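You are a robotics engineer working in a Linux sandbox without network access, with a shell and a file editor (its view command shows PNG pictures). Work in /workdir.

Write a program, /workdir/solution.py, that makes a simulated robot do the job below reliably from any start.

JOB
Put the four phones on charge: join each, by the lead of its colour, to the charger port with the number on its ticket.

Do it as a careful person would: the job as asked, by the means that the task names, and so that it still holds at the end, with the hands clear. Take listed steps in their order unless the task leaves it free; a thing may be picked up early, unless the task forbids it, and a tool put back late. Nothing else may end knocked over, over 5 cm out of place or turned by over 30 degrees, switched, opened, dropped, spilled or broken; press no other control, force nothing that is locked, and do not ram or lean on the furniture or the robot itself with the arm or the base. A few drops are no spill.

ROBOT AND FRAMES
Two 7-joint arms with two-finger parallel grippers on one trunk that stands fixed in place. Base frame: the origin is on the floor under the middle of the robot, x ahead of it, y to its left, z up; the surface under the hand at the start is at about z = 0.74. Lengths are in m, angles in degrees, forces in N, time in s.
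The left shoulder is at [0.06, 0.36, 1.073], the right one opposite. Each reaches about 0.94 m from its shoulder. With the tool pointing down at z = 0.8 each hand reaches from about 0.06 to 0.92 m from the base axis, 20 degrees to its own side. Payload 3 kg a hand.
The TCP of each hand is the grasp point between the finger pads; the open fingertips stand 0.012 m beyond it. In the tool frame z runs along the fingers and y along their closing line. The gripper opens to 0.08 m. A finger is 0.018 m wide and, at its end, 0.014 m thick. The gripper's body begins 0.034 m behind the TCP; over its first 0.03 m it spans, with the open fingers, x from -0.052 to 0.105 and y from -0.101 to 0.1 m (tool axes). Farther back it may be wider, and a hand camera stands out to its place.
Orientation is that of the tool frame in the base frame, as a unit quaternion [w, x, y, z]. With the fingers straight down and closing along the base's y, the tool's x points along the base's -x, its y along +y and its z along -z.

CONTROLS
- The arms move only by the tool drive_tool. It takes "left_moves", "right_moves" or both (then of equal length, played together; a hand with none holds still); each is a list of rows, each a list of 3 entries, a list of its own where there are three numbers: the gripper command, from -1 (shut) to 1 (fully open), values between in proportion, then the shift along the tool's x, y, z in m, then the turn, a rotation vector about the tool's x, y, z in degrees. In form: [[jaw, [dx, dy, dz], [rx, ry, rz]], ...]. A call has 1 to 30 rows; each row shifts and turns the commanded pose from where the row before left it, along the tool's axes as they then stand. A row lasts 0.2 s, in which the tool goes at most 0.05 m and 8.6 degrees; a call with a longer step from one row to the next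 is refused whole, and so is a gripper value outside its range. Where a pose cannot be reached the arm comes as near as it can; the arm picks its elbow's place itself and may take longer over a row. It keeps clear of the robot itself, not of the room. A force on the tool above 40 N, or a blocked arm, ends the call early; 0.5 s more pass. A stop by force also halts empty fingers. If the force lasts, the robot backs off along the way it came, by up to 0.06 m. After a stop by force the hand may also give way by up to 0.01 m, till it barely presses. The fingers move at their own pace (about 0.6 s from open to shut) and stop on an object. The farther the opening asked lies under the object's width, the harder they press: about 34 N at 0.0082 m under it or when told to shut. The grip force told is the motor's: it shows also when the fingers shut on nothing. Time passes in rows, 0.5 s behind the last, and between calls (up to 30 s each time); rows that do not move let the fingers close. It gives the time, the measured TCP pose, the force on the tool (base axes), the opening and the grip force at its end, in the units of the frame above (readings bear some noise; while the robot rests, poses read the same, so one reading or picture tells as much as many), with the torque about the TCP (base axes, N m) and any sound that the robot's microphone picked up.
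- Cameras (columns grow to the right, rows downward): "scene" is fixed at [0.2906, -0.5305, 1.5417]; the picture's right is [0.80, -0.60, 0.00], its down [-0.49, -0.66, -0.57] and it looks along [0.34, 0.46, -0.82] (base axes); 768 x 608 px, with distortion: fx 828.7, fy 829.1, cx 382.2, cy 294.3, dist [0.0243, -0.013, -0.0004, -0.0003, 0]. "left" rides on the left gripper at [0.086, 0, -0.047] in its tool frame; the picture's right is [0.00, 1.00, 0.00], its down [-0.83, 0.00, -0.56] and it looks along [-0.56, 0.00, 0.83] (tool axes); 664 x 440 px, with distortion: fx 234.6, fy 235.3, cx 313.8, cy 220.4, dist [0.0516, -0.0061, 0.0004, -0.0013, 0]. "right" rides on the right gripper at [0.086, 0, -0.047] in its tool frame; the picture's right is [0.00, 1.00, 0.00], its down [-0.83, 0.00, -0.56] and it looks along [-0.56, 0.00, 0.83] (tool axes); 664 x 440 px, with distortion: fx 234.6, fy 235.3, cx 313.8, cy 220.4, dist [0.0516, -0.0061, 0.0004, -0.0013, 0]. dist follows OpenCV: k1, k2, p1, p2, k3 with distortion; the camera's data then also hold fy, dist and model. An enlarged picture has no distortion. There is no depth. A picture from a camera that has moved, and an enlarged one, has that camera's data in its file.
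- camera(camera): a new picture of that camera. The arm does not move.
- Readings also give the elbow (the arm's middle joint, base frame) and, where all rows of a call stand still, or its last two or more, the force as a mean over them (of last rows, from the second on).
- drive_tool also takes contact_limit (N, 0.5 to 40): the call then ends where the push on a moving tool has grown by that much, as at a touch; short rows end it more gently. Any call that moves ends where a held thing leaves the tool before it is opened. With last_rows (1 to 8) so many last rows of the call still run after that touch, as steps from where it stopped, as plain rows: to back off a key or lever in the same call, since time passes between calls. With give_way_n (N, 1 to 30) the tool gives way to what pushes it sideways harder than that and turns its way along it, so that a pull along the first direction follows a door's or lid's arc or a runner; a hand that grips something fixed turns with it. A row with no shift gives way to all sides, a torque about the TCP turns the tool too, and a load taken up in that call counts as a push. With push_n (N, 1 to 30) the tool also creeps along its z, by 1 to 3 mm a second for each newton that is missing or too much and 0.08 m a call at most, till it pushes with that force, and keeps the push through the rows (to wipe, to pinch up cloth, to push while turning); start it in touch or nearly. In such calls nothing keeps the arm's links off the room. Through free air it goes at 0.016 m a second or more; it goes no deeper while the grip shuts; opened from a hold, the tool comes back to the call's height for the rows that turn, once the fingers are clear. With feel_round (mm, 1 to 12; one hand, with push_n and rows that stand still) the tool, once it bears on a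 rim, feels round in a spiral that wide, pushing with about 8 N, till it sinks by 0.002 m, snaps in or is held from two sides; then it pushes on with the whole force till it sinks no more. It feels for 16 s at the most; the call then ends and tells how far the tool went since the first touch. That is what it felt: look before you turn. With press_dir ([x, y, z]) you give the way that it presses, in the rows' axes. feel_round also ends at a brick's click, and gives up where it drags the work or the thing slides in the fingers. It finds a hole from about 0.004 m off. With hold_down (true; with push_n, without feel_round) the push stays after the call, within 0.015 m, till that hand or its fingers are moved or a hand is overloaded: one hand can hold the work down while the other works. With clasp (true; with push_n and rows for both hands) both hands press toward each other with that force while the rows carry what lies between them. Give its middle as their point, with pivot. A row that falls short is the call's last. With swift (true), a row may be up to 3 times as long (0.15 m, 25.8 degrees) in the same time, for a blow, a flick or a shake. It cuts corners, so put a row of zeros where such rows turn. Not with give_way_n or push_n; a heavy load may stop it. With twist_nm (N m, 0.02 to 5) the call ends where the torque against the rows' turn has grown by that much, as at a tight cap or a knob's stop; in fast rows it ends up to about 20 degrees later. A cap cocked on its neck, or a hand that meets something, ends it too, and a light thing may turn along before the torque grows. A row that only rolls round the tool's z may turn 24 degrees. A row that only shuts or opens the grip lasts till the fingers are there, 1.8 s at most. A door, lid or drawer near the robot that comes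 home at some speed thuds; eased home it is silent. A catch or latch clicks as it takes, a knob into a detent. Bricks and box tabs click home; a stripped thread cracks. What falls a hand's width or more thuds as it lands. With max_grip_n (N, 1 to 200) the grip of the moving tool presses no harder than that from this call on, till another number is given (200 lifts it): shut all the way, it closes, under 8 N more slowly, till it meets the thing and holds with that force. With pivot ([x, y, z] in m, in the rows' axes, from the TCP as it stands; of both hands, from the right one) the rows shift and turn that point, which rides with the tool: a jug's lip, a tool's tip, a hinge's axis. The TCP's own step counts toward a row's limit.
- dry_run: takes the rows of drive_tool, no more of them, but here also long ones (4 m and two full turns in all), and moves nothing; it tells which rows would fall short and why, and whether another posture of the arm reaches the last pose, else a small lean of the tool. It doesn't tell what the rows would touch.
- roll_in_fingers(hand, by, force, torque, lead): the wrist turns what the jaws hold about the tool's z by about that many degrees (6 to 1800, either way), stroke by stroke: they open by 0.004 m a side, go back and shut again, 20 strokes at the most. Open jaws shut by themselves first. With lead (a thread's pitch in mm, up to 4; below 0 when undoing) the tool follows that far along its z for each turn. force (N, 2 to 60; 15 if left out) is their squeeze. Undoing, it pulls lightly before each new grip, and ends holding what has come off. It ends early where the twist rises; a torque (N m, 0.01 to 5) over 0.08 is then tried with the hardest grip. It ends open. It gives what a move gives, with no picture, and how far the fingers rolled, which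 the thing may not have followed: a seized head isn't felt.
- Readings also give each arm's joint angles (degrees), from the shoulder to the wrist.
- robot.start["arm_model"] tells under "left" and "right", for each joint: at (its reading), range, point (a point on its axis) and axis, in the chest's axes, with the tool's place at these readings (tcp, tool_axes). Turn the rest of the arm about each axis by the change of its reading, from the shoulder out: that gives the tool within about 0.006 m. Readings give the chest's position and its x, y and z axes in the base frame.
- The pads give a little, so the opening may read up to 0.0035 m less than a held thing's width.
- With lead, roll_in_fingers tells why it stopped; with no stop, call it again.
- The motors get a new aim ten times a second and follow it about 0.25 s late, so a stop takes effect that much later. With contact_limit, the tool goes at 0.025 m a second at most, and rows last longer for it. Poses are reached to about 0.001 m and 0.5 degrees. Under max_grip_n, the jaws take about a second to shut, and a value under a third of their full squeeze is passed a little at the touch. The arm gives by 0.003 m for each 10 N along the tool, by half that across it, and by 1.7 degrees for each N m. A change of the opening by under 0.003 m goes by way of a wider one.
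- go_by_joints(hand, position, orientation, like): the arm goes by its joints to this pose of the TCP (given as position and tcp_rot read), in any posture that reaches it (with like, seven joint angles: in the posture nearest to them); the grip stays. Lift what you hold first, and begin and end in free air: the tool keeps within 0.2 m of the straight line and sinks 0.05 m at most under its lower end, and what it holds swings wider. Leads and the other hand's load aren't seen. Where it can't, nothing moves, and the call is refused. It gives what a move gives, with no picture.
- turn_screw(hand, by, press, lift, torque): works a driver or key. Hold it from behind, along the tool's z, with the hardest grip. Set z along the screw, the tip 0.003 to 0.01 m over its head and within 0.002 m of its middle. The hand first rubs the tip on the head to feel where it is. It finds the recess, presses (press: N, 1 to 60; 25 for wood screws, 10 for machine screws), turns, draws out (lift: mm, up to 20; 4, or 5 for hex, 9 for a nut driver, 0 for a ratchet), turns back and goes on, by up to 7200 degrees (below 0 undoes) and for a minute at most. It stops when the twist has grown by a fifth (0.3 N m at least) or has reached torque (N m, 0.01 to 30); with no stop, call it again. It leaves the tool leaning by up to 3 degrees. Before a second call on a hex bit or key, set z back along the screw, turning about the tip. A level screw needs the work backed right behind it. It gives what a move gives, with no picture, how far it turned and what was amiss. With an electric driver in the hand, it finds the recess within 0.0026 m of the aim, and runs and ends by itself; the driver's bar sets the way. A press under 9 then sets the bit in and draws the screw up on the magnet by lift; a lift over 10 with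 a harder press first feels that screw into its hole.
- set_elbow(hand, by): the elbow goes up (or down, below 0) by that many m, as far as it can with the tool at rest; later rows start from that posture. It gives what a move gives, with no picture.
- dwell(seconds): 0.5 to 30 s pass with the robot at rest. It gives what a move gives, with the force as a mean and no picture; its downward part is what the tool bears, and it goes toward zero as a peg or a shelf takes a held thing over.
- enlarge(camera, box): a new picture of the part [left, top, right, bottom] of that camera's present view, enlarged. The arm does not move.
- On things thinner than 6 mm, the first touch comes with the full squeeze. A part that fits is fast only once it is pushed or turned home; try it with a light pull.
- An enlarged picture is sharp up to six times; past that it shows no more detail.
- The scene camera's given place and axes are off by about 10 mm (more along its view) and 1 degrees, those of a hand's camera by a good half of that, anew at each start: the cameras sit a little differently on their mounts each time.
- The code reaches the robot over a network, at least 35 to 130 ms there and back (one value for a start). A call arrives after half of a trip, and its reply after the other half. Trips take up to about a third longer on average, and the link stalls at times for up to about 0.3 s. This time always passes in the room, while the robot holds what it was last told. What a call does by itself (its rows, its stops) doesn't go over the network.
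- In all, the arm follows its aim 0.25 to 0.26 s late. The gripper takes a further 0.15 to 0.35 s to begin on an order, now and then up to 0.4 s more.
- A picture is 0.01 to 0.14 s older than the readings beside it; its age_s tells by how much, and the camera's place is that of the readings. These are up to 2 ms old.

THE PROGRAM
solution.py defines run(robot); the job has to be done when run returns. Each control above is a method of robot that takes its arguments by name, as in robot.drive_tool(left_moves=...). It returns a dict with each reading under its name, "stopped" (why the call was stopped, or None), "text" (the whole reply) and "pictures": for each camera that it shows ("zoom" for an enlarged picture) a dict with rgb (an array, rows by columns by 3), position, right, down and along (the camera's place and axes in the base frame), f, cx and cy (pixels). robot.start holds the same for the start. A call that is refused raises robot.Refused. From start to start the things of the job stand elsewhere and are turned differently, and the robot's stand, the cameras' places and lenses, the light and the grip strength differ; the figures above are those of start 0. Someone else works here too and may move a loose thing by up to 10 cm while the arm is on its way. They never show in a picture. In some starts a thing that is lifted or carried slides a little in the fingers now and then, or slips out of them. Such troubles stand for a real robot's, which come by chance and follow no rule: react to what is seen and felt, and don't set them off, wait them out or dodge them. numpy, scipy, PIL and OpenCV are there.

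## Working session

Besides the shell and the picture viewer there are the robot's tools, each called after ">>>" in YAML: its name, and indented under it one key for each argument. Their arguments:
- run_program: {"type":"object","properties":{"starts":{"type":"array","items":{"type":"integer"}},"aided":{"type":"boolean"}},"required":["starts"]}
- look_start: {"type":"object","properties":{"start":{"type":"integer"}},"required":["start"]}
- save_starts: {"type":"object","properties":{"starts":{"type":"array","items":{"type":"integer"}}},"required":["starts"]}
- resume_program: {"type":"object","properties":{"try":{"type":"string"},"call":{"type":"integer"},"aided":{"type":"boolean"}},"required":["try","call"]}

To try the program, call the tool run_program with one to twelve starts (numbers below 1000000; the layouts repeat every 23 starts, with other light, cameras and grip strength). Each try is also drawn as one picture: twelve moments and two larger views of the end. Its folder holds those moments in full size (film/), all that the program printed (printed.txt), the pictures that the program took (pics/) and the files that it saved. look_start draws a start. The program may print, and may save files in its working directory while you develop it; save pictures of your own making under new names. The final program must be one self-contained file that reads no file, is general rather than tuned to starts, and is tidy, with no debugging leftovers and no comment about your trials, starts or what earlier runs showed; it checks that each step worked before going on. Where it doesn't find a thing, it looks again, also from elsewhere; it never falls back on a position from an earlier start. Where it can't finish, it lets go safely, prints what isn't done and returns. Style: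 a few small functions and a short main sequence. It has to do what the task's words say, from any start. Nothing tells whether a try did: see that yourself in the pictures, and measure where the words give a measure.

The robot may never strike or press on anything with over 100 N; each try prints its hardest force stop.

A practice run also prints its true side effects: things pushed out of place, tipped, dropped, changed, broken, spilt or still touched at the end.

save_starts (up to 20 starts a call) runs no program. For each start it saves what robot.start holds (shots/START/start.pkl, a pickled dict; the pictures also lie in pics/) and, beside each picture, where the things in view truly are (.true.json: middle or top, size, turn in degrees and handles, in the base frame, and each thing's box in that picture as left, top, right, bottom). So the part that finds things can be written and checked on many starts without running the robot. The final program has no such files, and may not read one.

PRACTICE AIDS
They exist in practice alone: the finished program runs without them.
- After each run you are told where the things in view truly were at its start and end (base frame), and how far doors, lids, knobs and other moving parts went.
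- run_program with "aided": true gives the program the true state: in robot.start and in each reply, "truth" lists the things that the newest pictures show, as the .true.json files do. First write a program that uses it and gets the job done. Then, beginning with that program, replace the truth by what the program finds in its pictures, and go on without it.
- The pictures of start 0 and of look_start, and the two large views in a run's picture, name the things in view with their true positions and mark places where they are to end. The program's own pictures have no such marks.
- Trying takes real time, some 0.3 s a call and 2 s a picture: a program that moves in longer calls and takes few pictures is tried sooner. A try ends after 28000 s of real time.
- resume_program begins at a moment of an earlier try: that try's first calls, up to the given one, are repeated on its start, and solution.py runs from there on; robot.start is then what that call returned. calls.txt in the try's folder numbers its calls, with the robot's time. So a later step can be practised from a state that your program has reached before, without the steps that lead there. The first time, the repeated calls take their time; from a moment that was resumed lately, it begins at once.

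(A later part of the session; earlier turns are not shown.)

View /workdir/dev/m_a.png

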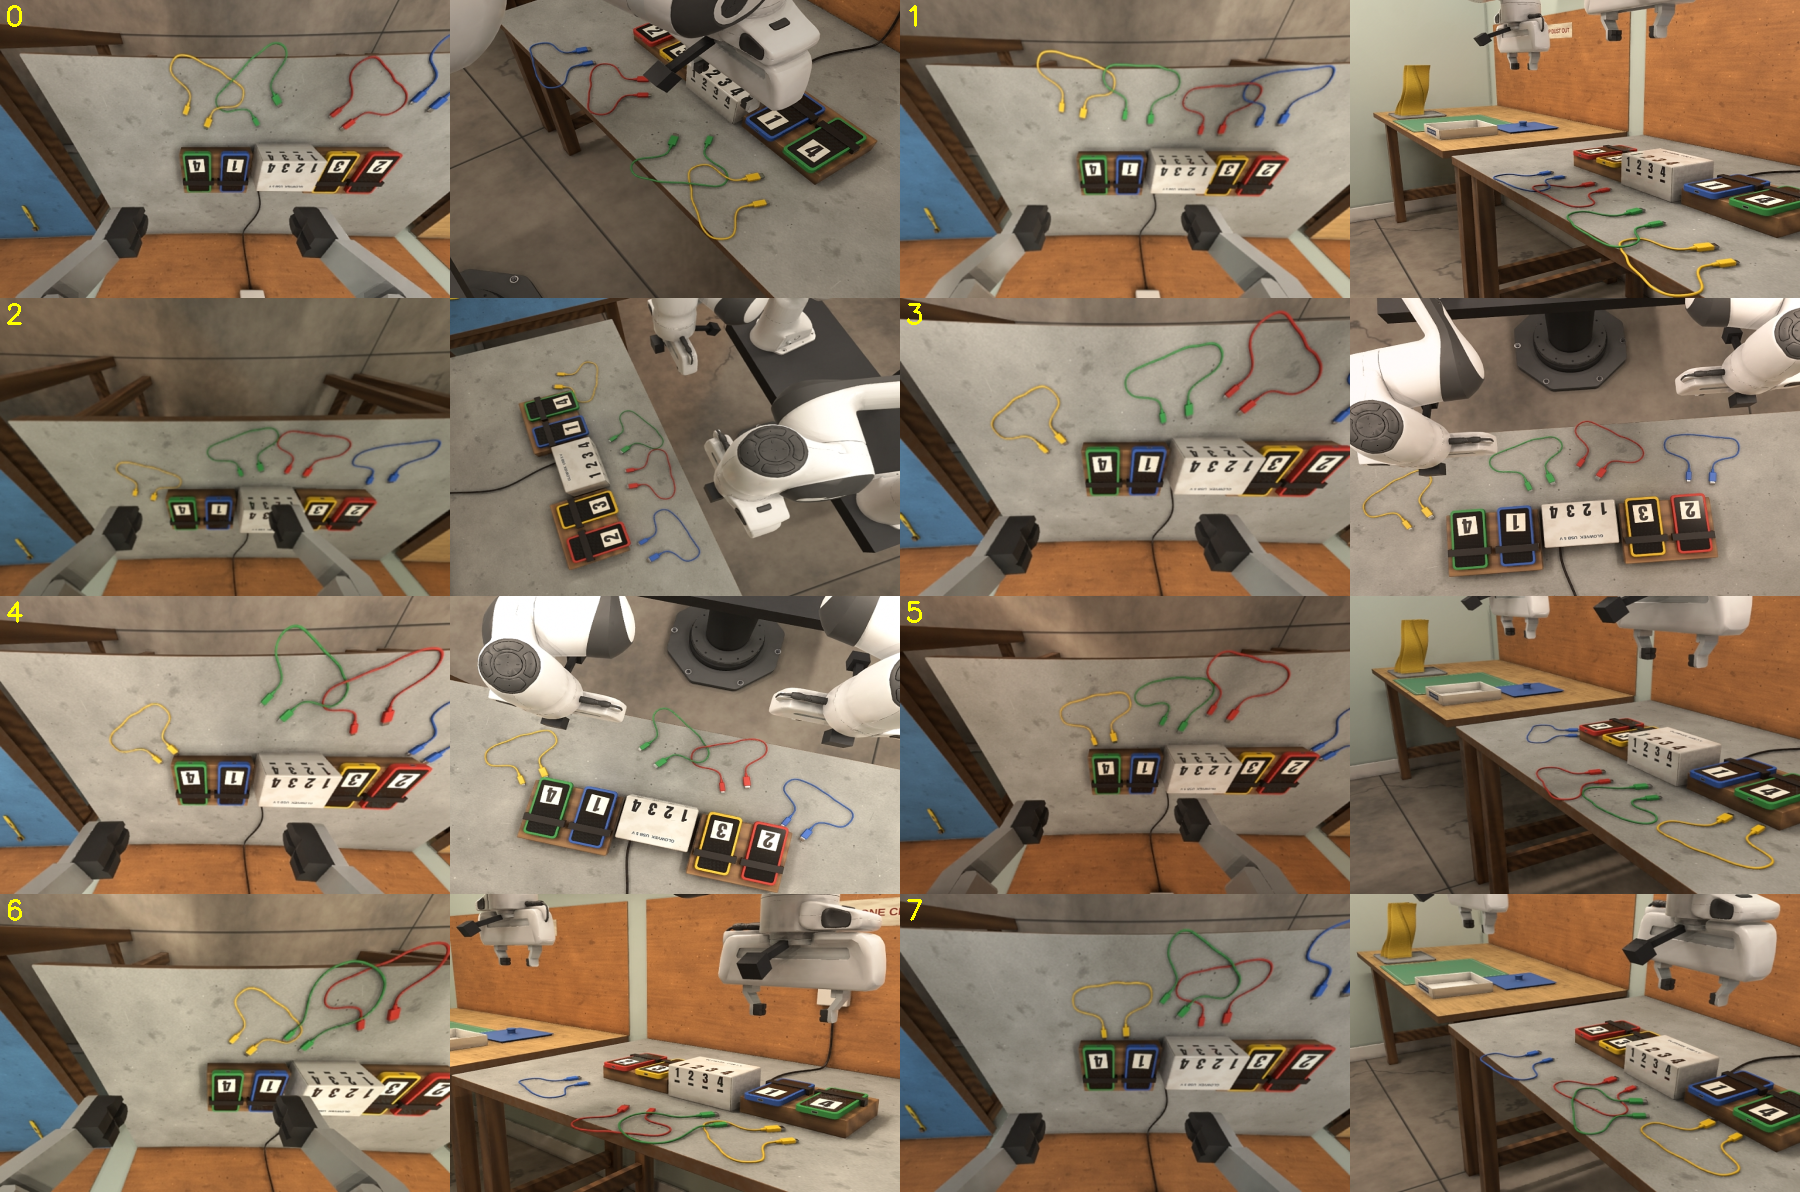

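View /workdir/dev/m_b.png

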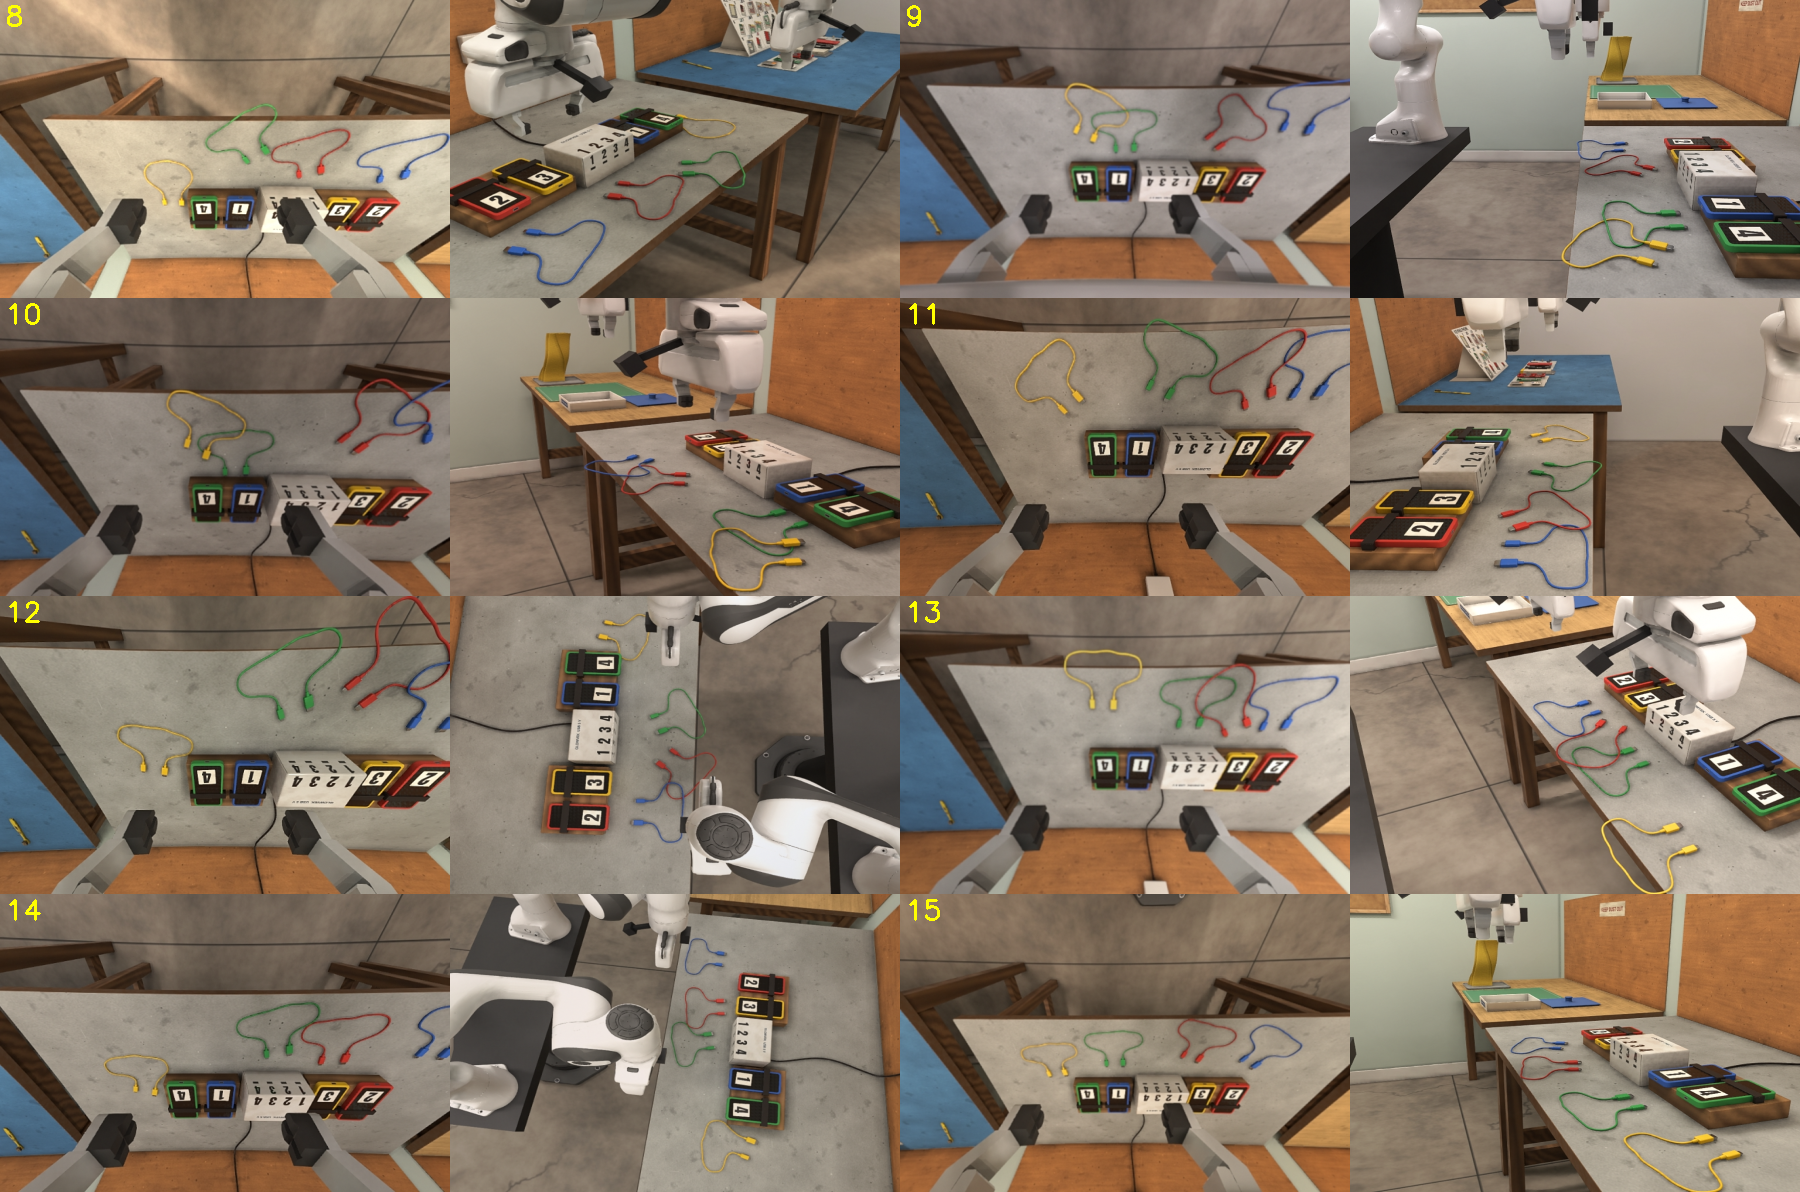

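View /workdir/dev/m_c.png

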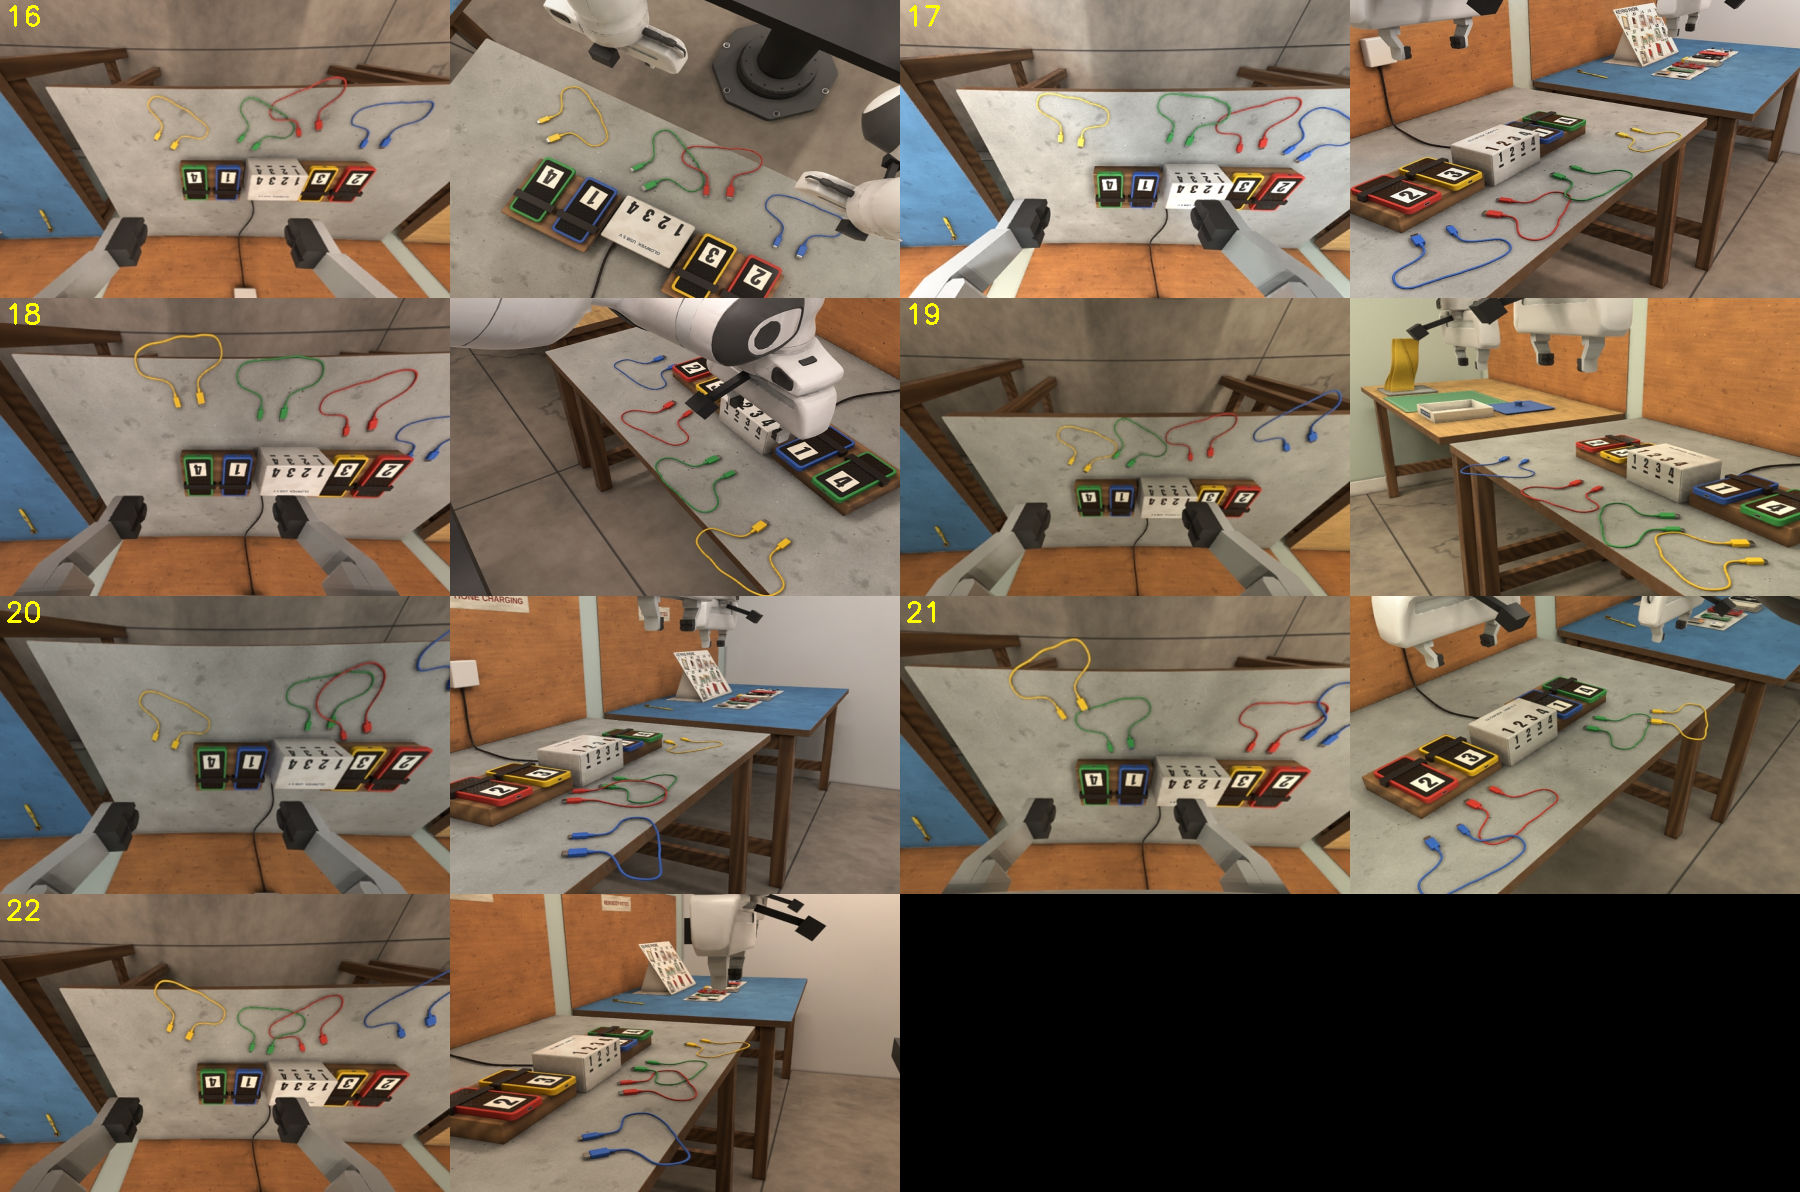

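```bash
cd /workdir; cat > dev/base.py <<'E'
import numpy as np, cv2, pickle, time, os
from scipy.spatial.transform import Rotation as Rot

def rot_of(q):
    return Rot.from_quat([q[1], q[2], q[3], q[0]]).as_matrix()

def down(yaw=0.0, pitch=0.0):
    """fingers down; pitch>0 swings the fingertips forward"""
    return Rot.from_euler('ZY', [yaw, 180 - pitch], degrees=True).as_matrix()

class Arm:
    def __init__(s, robot, side):
        s.robot, s.side = robot, side
        s.take(robot.start); s.jaw = 1.0
        s.cp, s.cR = s.p.copy(), s.R.copy()
    def take(s, r):
        s.r = r
        s.p = np.array(r[s.side + '_position'], float); s.R = rot_of(r[s.side + '_tcp_rot'])
        s.f = np.array(r[s.side + '_force'], float); s.w = r[s.side + '_grip_width']
    def rows(s, p0, R0, p, R, step=0.04, turn=8.0, n=None):
        rv = Rot.from_matrix(R0.T @ R).as_rotvec(degrees=True)
        n = n or max(1, int(np.ceil(max(np.linalg.norm(p - p0) / step, np.linalg.norm(rv) / turn))))
        out = []; Rc = R0
        for i in range(n):
            out.append([s.jaw, (Rc.T @ (p - p0) / n).tolist(), (rv / n).tolist()])
            Rc = Rc @ Rot.from_rotvec(rv / n, degrees=True).as_matrix()
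        return out
    def go(s, p, R=None, jaw=None, step=0.04, **kw):
        p = np.array(p, float); R = s.cR if R is None else R
        if jaw is not None: s.jaw = jaw
        rows = s.rows(s.p, s.R, p, R, step)
        for i in range(0, len(rows), 30):
            r = s.robot.drive_tool(**{s.side + '_moves': rows[i:i + 30]}, **kw)
            s.take(r)
            if r['stopped']: print('STOP', r['stopped']); break
        s.cp, s.cR = p, R
        print(s.side, 'go', p.round(4), '->', s.p, 'err', ((s.p - p) * 1000).round(1), Rot.from_matrix(s.R @ R.T).as_rotvec(degrees=True).round(2), 'f', s.f, 'w', s.w, 't', r['clock'], list(r.get('pictures', {})))
        return r
E
cat > dev/e1.py <<'E'
def run(robot):
    print(os.getcwd(), os.listdir('.'), os.path.exists('/workdir/dev'))
    L, Rr = Arm(robot, 'left'), Arm(robot, 'right')
    L.go([0.5, 0.4, 1.05])
    r = Rr.go([0.70, -0.02, 0.90], down())
    print(r['text'])
    r = robot.camera(camera='right'); print(r['text'])
    Rr.go([0.72, -0.02, 0.82], down())
    robot.camera(camera='right')
    r = robot.enlarge(camera='right', box=[214, 150, 414, 290]); print(r['text'], {k: (v if k != 'rgb' else v.shape) for k, v in r['pictures']['zoom'].items()})
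    Rr.go([0.72, -0.02, 0.82], down(0, 20))
    robot.camera(camera='right')
    robot.enlarge(camera='right', box=[214, 150, 414, 290])
    Rr.go([0.74, -0.18, 0.82], down(0, 0))
    robot.camera(camera='right')
    robot.enlarge(camera='right', box=[214, 150, 414, 290])
    Rr.go([0.63, -0.088, 0.79], down(37, 0))
    robot.camera(camera='right')
    robot.enlarge(camera='right', box=[254, 120, 374, 220])
    Rr.go([0.63, -0.088, 0.90], down(0, 0))
    Rr.go([0.78, 0.2, 0.90], down(0, 0))
    robot.camera(camera='right')
    robot.camera(camera='scene')
E
cat dev/base.py dev/e1.py > solution.py
```

```text
(no output)
```

>>> run_program:
  starts: [0]

```text
start 0: the program ran to its end; ended at 17 s after 19 calls; force stops 0; side effects: none; picture: runs/004_start0/film.png
truly, at the start (base frame, m): red charging lead middle [0.616, 0.138, 0.742]; wide red plug middle [0.699, 0.113, 0.744], turned -126.0 degrees; narrow red plug middle [0.665, 0.067, 0.744], turned -126.0 degrees; yellow charging lead middle [0.597, -0.253, 0.743]; wide yellow plug middle [0.691, -0.257, 0.745], turned -111.0 degrees; narrow yellow plug middle [0.656, -0.311, 0.744], turned -113.0 degrees; blue charging lead middle [0.56, 0.287, 0.741]; wide blue plug middle [0.647, 0.289, 0.744], turned -107.0 degrees; narrow blue plug middle [0.63, 0.236, 0.744], turned -107.0 degrees; green charging lead middle [0.594, -0.161, 0.743]; wide green plug middle [0.632, -0.088, 0.744], turned -53.0 degrees; narrow green plug middle [0.688, -0.13, 0.744], turned -56.0 degrees
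truly, at the end (base frame, m): red charging lead middle [0.616, 0.138, 0.742]; wide red plug middle [0.699, 0.113, 0.744], turned -126.0 degrees; narrow red plug middle [0.665, 0.067, 0.744], turned -126.0 degrees; yellow charging lead middle [0.597, -0.253, 0.743]; wide yellow plug middle [0.691, -0.257, 0.745], turned -111.0 degrees; narrow yellow plug middle [0.656, -0.311, 0.744], turned -113.0 degrees; blue charging lead middle [0.56, 0.287, 0.741]; wide blue plug middle [0.647, 0.289, 0.744], turned -107.0 degrees; narrow blue plug middle [0.63, 0.236, 0.744], turned -107.0 degrees; green charging lead middle [0.594, -0.161, 0.743]; wide green plug middle [0.632, -0.088, 0.744], turned -53.0 degrees; narrow green plug middle [0.688, -0.13, 0.744], turned -56.0 degrees
/workdir/runs/004_start0 ['.link', 'solution.py', 'printed.txt', 'pics'] True
left go [0.5  0.4  1.05] -> [0.4997 0.4001 1.0495] err [-0.3  0.1 -0.5] [-0.11 -0.11 -0.23] f [ 0.3 -0.3  0.5] w 0.0799 t 1.9 []
right go [ 0.7  -0.02  0.9 ] -> [ 0.6999 -0.0216  0.8993] err [-0.1 -1.6 -0.7] [ 0.    0.   -0.11] f [-0.2 -0.2 -0.4] w 0.0801 t 4.8 []
clock: 4.8
left_position: [0.4998, 0.4003, 1.0495]
left_tcp_rot: [0.0, 0.001, 1.0, 0.0]
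left_force: [0.8, 0.1, -0.5]
left_wrist_torque: [0.02, 0.03, 0.01]
left_grip_width: 0.0799
left_gripper_force: 0.0
left_joint angles: [0.3, -16.9, -5.3, 140.2, -1.9, 56.6, -3.8]
left_elbow: [0.048, 0.3674, 1.3981]
right_position: [0.6999, -0.0216, 0.8993]
right_tcp_rot: [0.0, 0.001, 1.0, 0.0]
right_force: [-0.2, -0.2, -0.4]
right_wrist_torque: [-0.01, 0.01, -0.01]
right_grip_width: 0.0801
right_gripper_force: 0.0
right_joint angles: [21.4, 42.0, 8.5, 82.4, -6.8, 56.0, 31.6]
right_elbow: [0.3082, -0.2502, 1.2525]
right joints allow a turn about the tool's z of: [100.0, -260.0]
chest position: [0.0001, 0.0001, 1.0728]
chest axes: [[1.0, 0.0, 0.0], [0.0, 1.0, 0.0], [0.0, 0.0, 1.0]]
taken
right go [ 0.72 -0.02  0.82] -> [ 0.7191 -0.0186  0.8201] err [-0.9  1.4  0.1] [0. 0. 0.] f [-0.2  0.  -0.4] w 0.0801 t 7.0 []
3.17 times; it has an f, cx and cy of its own {'position': array([ 0.6331, -0.0183,  0.8669]), 'right': array([ 3.e-04,  1.e+00, -9.e-04]), 'down': array([8.264e-01, 2.000e-04, 5.631e-01]), 'along': array([ 0.5631, -0.0009, -0.8264]), 'f': 743.9, 'cx': 330.8, 'cy': 221.4, 'age_s': 0.049, 'rgb': (441, 664, 3)}
right go [ 0.72 -0.02  0.82] -> [ 0.7207 -0.0205  0.8213] err [ 0.7 -0.5  1.3] [-0.02 -0.28  0.11] f [-0.3 -0.5  0.2] w 0.0801 t 8.7 []
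right go [ 0.74 -0.18  0.82] -> [ 0.7406 -0.1795  0.8193] err [ 0.6  0.5 -0.7] [0.11 0.34 0.23] f [0.4 0.4 0. ] w 0.0801 t 10.6 []
right go [ 0.63  -0.088  0.79 ] -> [ 0.631  -0.0869  0.7901] err [1.  1.1 0.1] [-0.14  0.07 -0.17] f [0.  0.3 0.2] w 0.0801 t 12.5 []
right go [ 0.63  -0.088  0.9  ] -> [ 0.6282 -0.0896  0.8989] err [-1.8 -1.6 -1.1] [-0.23 -0.11 -0.46] f [ 1.2  0.2 -0.8] w 0.0801 t 14.4 []
right go [0.78 0.2  0.9 ] -> [0.7252 0.0978 0.9014] err [ -54.8 -102.2    1.4] [ 0.23 -0.23  0.34] f [-0.1  0.  -0.8] w 0.0801 t 16.6 []
```

```bash
cd /workdir; ls runs/004_start0 runs/004_start0/pics; cat runs/004_start0/calls.txt | cut -c1-200; cat > dev/grid.py <<'E'
import sys,cv2,numpy as np
# grid.py out cols scale files...
out,cols,sc=sys.argv[1],int(sys.argv[2]),float(sys.argv[3])
ims=[]
for f in sys.argv[4:]:
    im=cv2.imread(f); im=cv2.resize(im,None,fx=sc,fy=sc,interpolation=cv2.INTER_AREA if sc<1 else cv2.INTER_CUBIC)
    cv2.putText(im,f.split('/')[-1][:-4],(4,14),0,0.5,(0,255,255),1); ims.append(im)
h=max(i.shape[0] for i in ims); w=max(i.shape[1] for i in ims)
rows=(len(ims)+cols-1)//cols
M=np.zeros((rows*h,cols*w,3),np.uint8)
for k,i in enumerate(ims): M[k//cols*h:k//cols*h+i.shape[0],k%cols*w:k%cols*w+i.shape[1]]=i
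cv2.imwrite(out,M)
E
python3 dev/grid.py dev/g.png 2 1 $(ls runs/004_start0/pics/*.png | grep -v 000_ | grep -v scene)
```

```text
runs/004_start0:
calls.txt
film
film.png
pics
printed.txt
solution.py

runs/004_start0/pics:
000_left.json
000_left.png
000_right.json
000_right.png
000_scene.json
000_scene.png
003_right.json
003_right.png
006_right.json
006_right.png
007_zoom.json
007_zoom.png
009_right.json
009_right.png
010_zoom.json
010_zoom.png
012_right.json
012_right.png
013_zoom.json
013_zoom.png
016_right.json
016_right.png
017_zoom.json
017_zoom.png
020_right.json
020_right.png
021_scene.json
021_scene.png
1 1.9 s drive_tool
2 4.8 s drive_tool
3 5.0 s camera
4 7.0 s drive_tool
5 7.1 s camera
6 7.3 s enlarge
7 8.7 s drive_tool
8 8.8 s camera
9 8.9 s enlarge
10 10.6 s drive_tool
11 10.7 s camera
12 10.8 s enlarge
13 12.5 s drive_tool
14 12.6 s camera
15 12.7 s enlarge
16 14.4 s drive_tool
17 16.6 s drive_tool
18 16.8 s camera
19 16.9 s camera
```

View /workdir/dev/g.png

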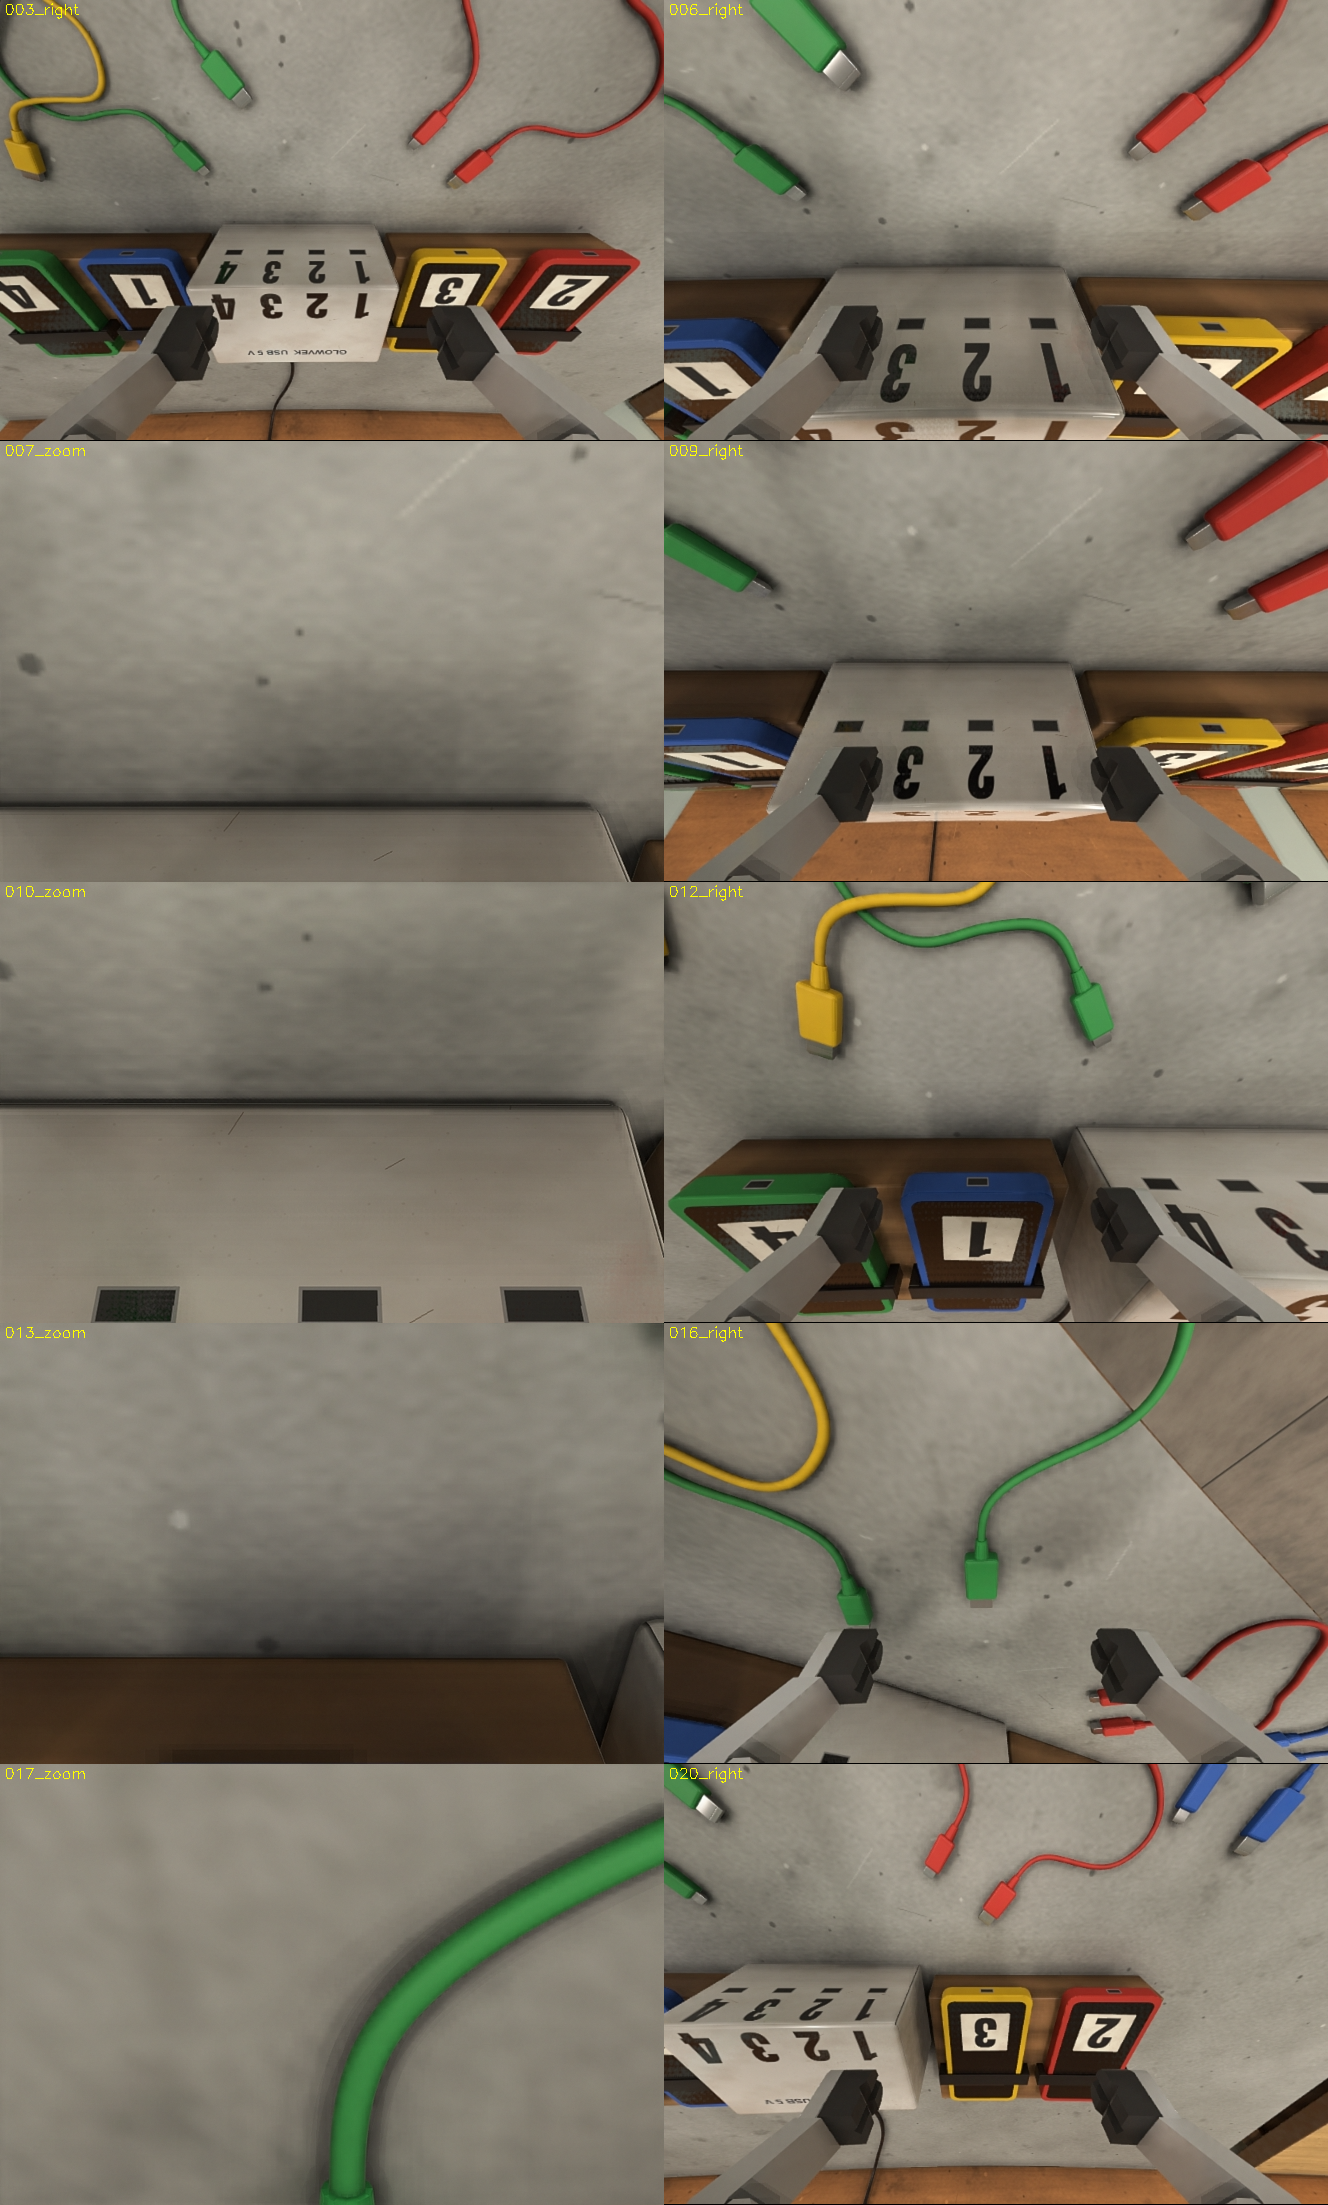

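```bash
cd /workdir; cat > dev/geo.py <<'E'
import numpy as np, cv2, json
def load(f):
    c=json.load(open(f[:-4]+'.json')); c={k:(np.array(v,float) if isinstance(v,list) else v) for k,v in c.items()}
    c['rgb']=cv2.imread(f)[:,:,::-1].copy(); return c
def K(c): return np.array([[c['f'],0,c['cx']],[0,c.get('fy',c['f']),c['cy']],[0,0,1.]])
def axes(c): return np.array([c['right'],c['down'],c['along']])
def ray(c,uv):
    uv=np.array(uv,float).reshape(-1,1,2)
    n=cv2.undistortPoints(uv,K(c),np.array(c.get('dist',np.zeros(5)),float)).reshape(-1,2)
    d=np.c_[n,np.ones(len(n))]@axes(c); return d/np.linalg.norm(d,axis=1,keepdims=True)
def proj(c,P):
    q=(np.array(P,float).reshape(-1,3)-c['position'])@axes(c).T
    return cv2.projectPoints(q,np.zeros(3),np.zeros(3),K(c),np.array(c.get('dist',np.zeros(5)),float))[0].reshape(-1,2)
def tri(obs):
    A=np.zeros((3,3));b=np.zeros(3)
    for c,uv in obs:
        d=ray(c,uv)[0];M=np.eye(3)-np.outer(d,d);A+=M;b+=M@c['position']
    P=np.linalg.solve(A,b); return P.round(4),[ (proj(c,P)[0]-uv).round(1) for c,uv in obs]
def onz(c,uv,z):
    d=ray(c,uv); return c['position']+d*((z-c['position'][2])/d[:,2])[:,None]
def onx(c,uv,x):
    d=ray(c,uv); return c['position']+d*((x-c['position'][0])/d[:,0])[:,None]
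E
python3 - <<'E'
import sys; sys.path.insert(0,'dev')
from geo import *
np.set_printoptions(suppress=True,precision=4)
P='runs/004_start0/pics/'
a,b,c,d,e=[load(P+f'{n}_right.png') for n in('003','006','009','012','020')]
print('p1',tri([(a,(358,251)),(b,(379,323)),(c,(381,284)),(e,(210,227))]))
print('p2',tri([(a,(316.5,251.5)),(b,(313,323)),(c,(316,284)),(e,(166,227))]))
print('p3',tri([(a,(275,252)),(b,(247,323.5)),(c,(251,284.5)),(d,(575,304))]))
print('p4',tri([(a,(233.5,252)),(c,(185,285)),(d,(496,302))]))
print('yel',tri([(a,(461,252)),(b,(548,326)),(c,(549,287)),(e,(323,227))]))
print('blue',tri([(a,(128,253)),(c,(10,288)),(d,(313,299))]))
print('red',tri([(a,(588,254)),(e,(456,228))]))
print('top corner',tri([(a,(397,287)),(b,(460,413)),(e,(236,261))]))
print('bot corner',tri([(a,(378,226)),(b,(400,268)),(c,(408,222))]))
print('far top corner',tri([(a,(393,361)),(e,(254,343))]))
print(onx(d,[(95,302),(313,299),(313,290),(313,307),(313,258),(402,275),(240,300),(388,300)],0.822))
E
```

```text
p1 (array([0.7517, 0.0165, 0.7909]), [array([-0.8, -0.1]), array([-1.5, -1.1]), array([-0.7,  5. ]), array([ 2.9, -2.2])])
p2 (array([ 0.7534, -0.0195,  0.7898]), [array([-0.3, -0. ]), array([-1.3, -1.4]), array([-0.9,  3.9]), array([ 2.6, -1.3])])
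p3 (array([ 0.7536, -0.0554,  0.7897]), [array([ 0.7, -0.4]), array([-0.2, -1.5]), array([-0. ,  3.4]), array([-2.5, -1.4])])
p4 (array([ 0.7532, -0.0917,  0.7895]), [array([ 0.8, -0.7]), array([-0.5,  3. ]), array([-2.2, -2. ])])
yel (array([0.7537, 0.1071, 0.7892]), [array([-0. , -0.2]), array([-1.3, -1.2]), array([-1.3,  2.9]), array([ 1. , -1.1])])
blue (array([ 0.7538, -0.1812,  0.7891]), [array([ 1. , -0.8]), array([-0.3,  2.7]), array([-1.2, -1.5])])
red (array([0.7614, 0.2223, 0.7815]), [array([ 0.1, -0.4]), array([-0.1,  0.4])])
top corner (array([0.7575, 0.0429, 0.8264]), [array([1.5, 1.2]), array([-2., -3.]), array([-0.9, -0.1])])
bot corner (array([0.7636, 0.0479, 0.7379]), [array([-0.5,  0.5]), array([ 0.7, -1.2]), array([-0. ,  0.5])])
far top corner (array([0.8368, 0.0489, 0.8407]), [array([0. , 0.6]), array([ 0.1, -0.6])])
[[ 0.822  -0.3584  0.7378]
 [ 0.822  -0.1807  0.7373]
 [ 0.822  -0.1808  0.7279]
 [ 0.822  -0.1807  0.7451]
 [ 0.822  -0.181   0.6873]
 [ 0.822  -0.0968  0.7097]
 [ 0.822  -0.2421  0.7381]
 [ 0.822  -0.1174  0.7378]]
```

```bash
cd /workdir; sed -i 's/rows = s.rows(s.p, s.R, p, R, step)/rows = s.rows(s.cp, s.cR, p, R, step)/' dev/base.py
cat > dev/e2.py <<'E'
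def run(robot):
    L, Rr = Arm(robot, 'left'), Arm(robot, 'right')
    out = []
    def snap(a):
        r = robot.camera(camera=a.side); out.append(dict(side=a.side, cam=r['pictures'][a.side], p=a.p, R=a.R, w=a.w))
    for a, o, sg in ((Rr, L, -1), (L, Rr, 1)):
        o.go([0.5, -sg * 0.42, 1.05], down())
        c = -0.04
        for x, y, z, yaw, pit in [(0.60, 0.2, 0.98, 0, 0), (0.64, 0.08, 0.90, 0, 0), (0.64, 0.2, 0.88, 0, 15), (0.66, 0.22, 0.88, -40, 0), (0.66, 0.0, 0.88, 40, 0), (0.66, 0.05, 0.86, 0, 20), (0.68, 0.1, 0.85, 0, -10), (0.66, 0.15, 0.90, -75, 0)]:
            a.go([x, c + sg * y, z], down(sg * yaw, pit)); snap(a)
        a.go([0.66, c + sg * 0.15, 0.90], down(), jaw=-1); robot.dwell(seconds=1); snap(a)
        a.jaw = 1
    pickle.dump(out, open('views.pkl', 'wb'))
E
cat dev/base.py dev/e2.py > solution.py
```

```text
(no output)
```

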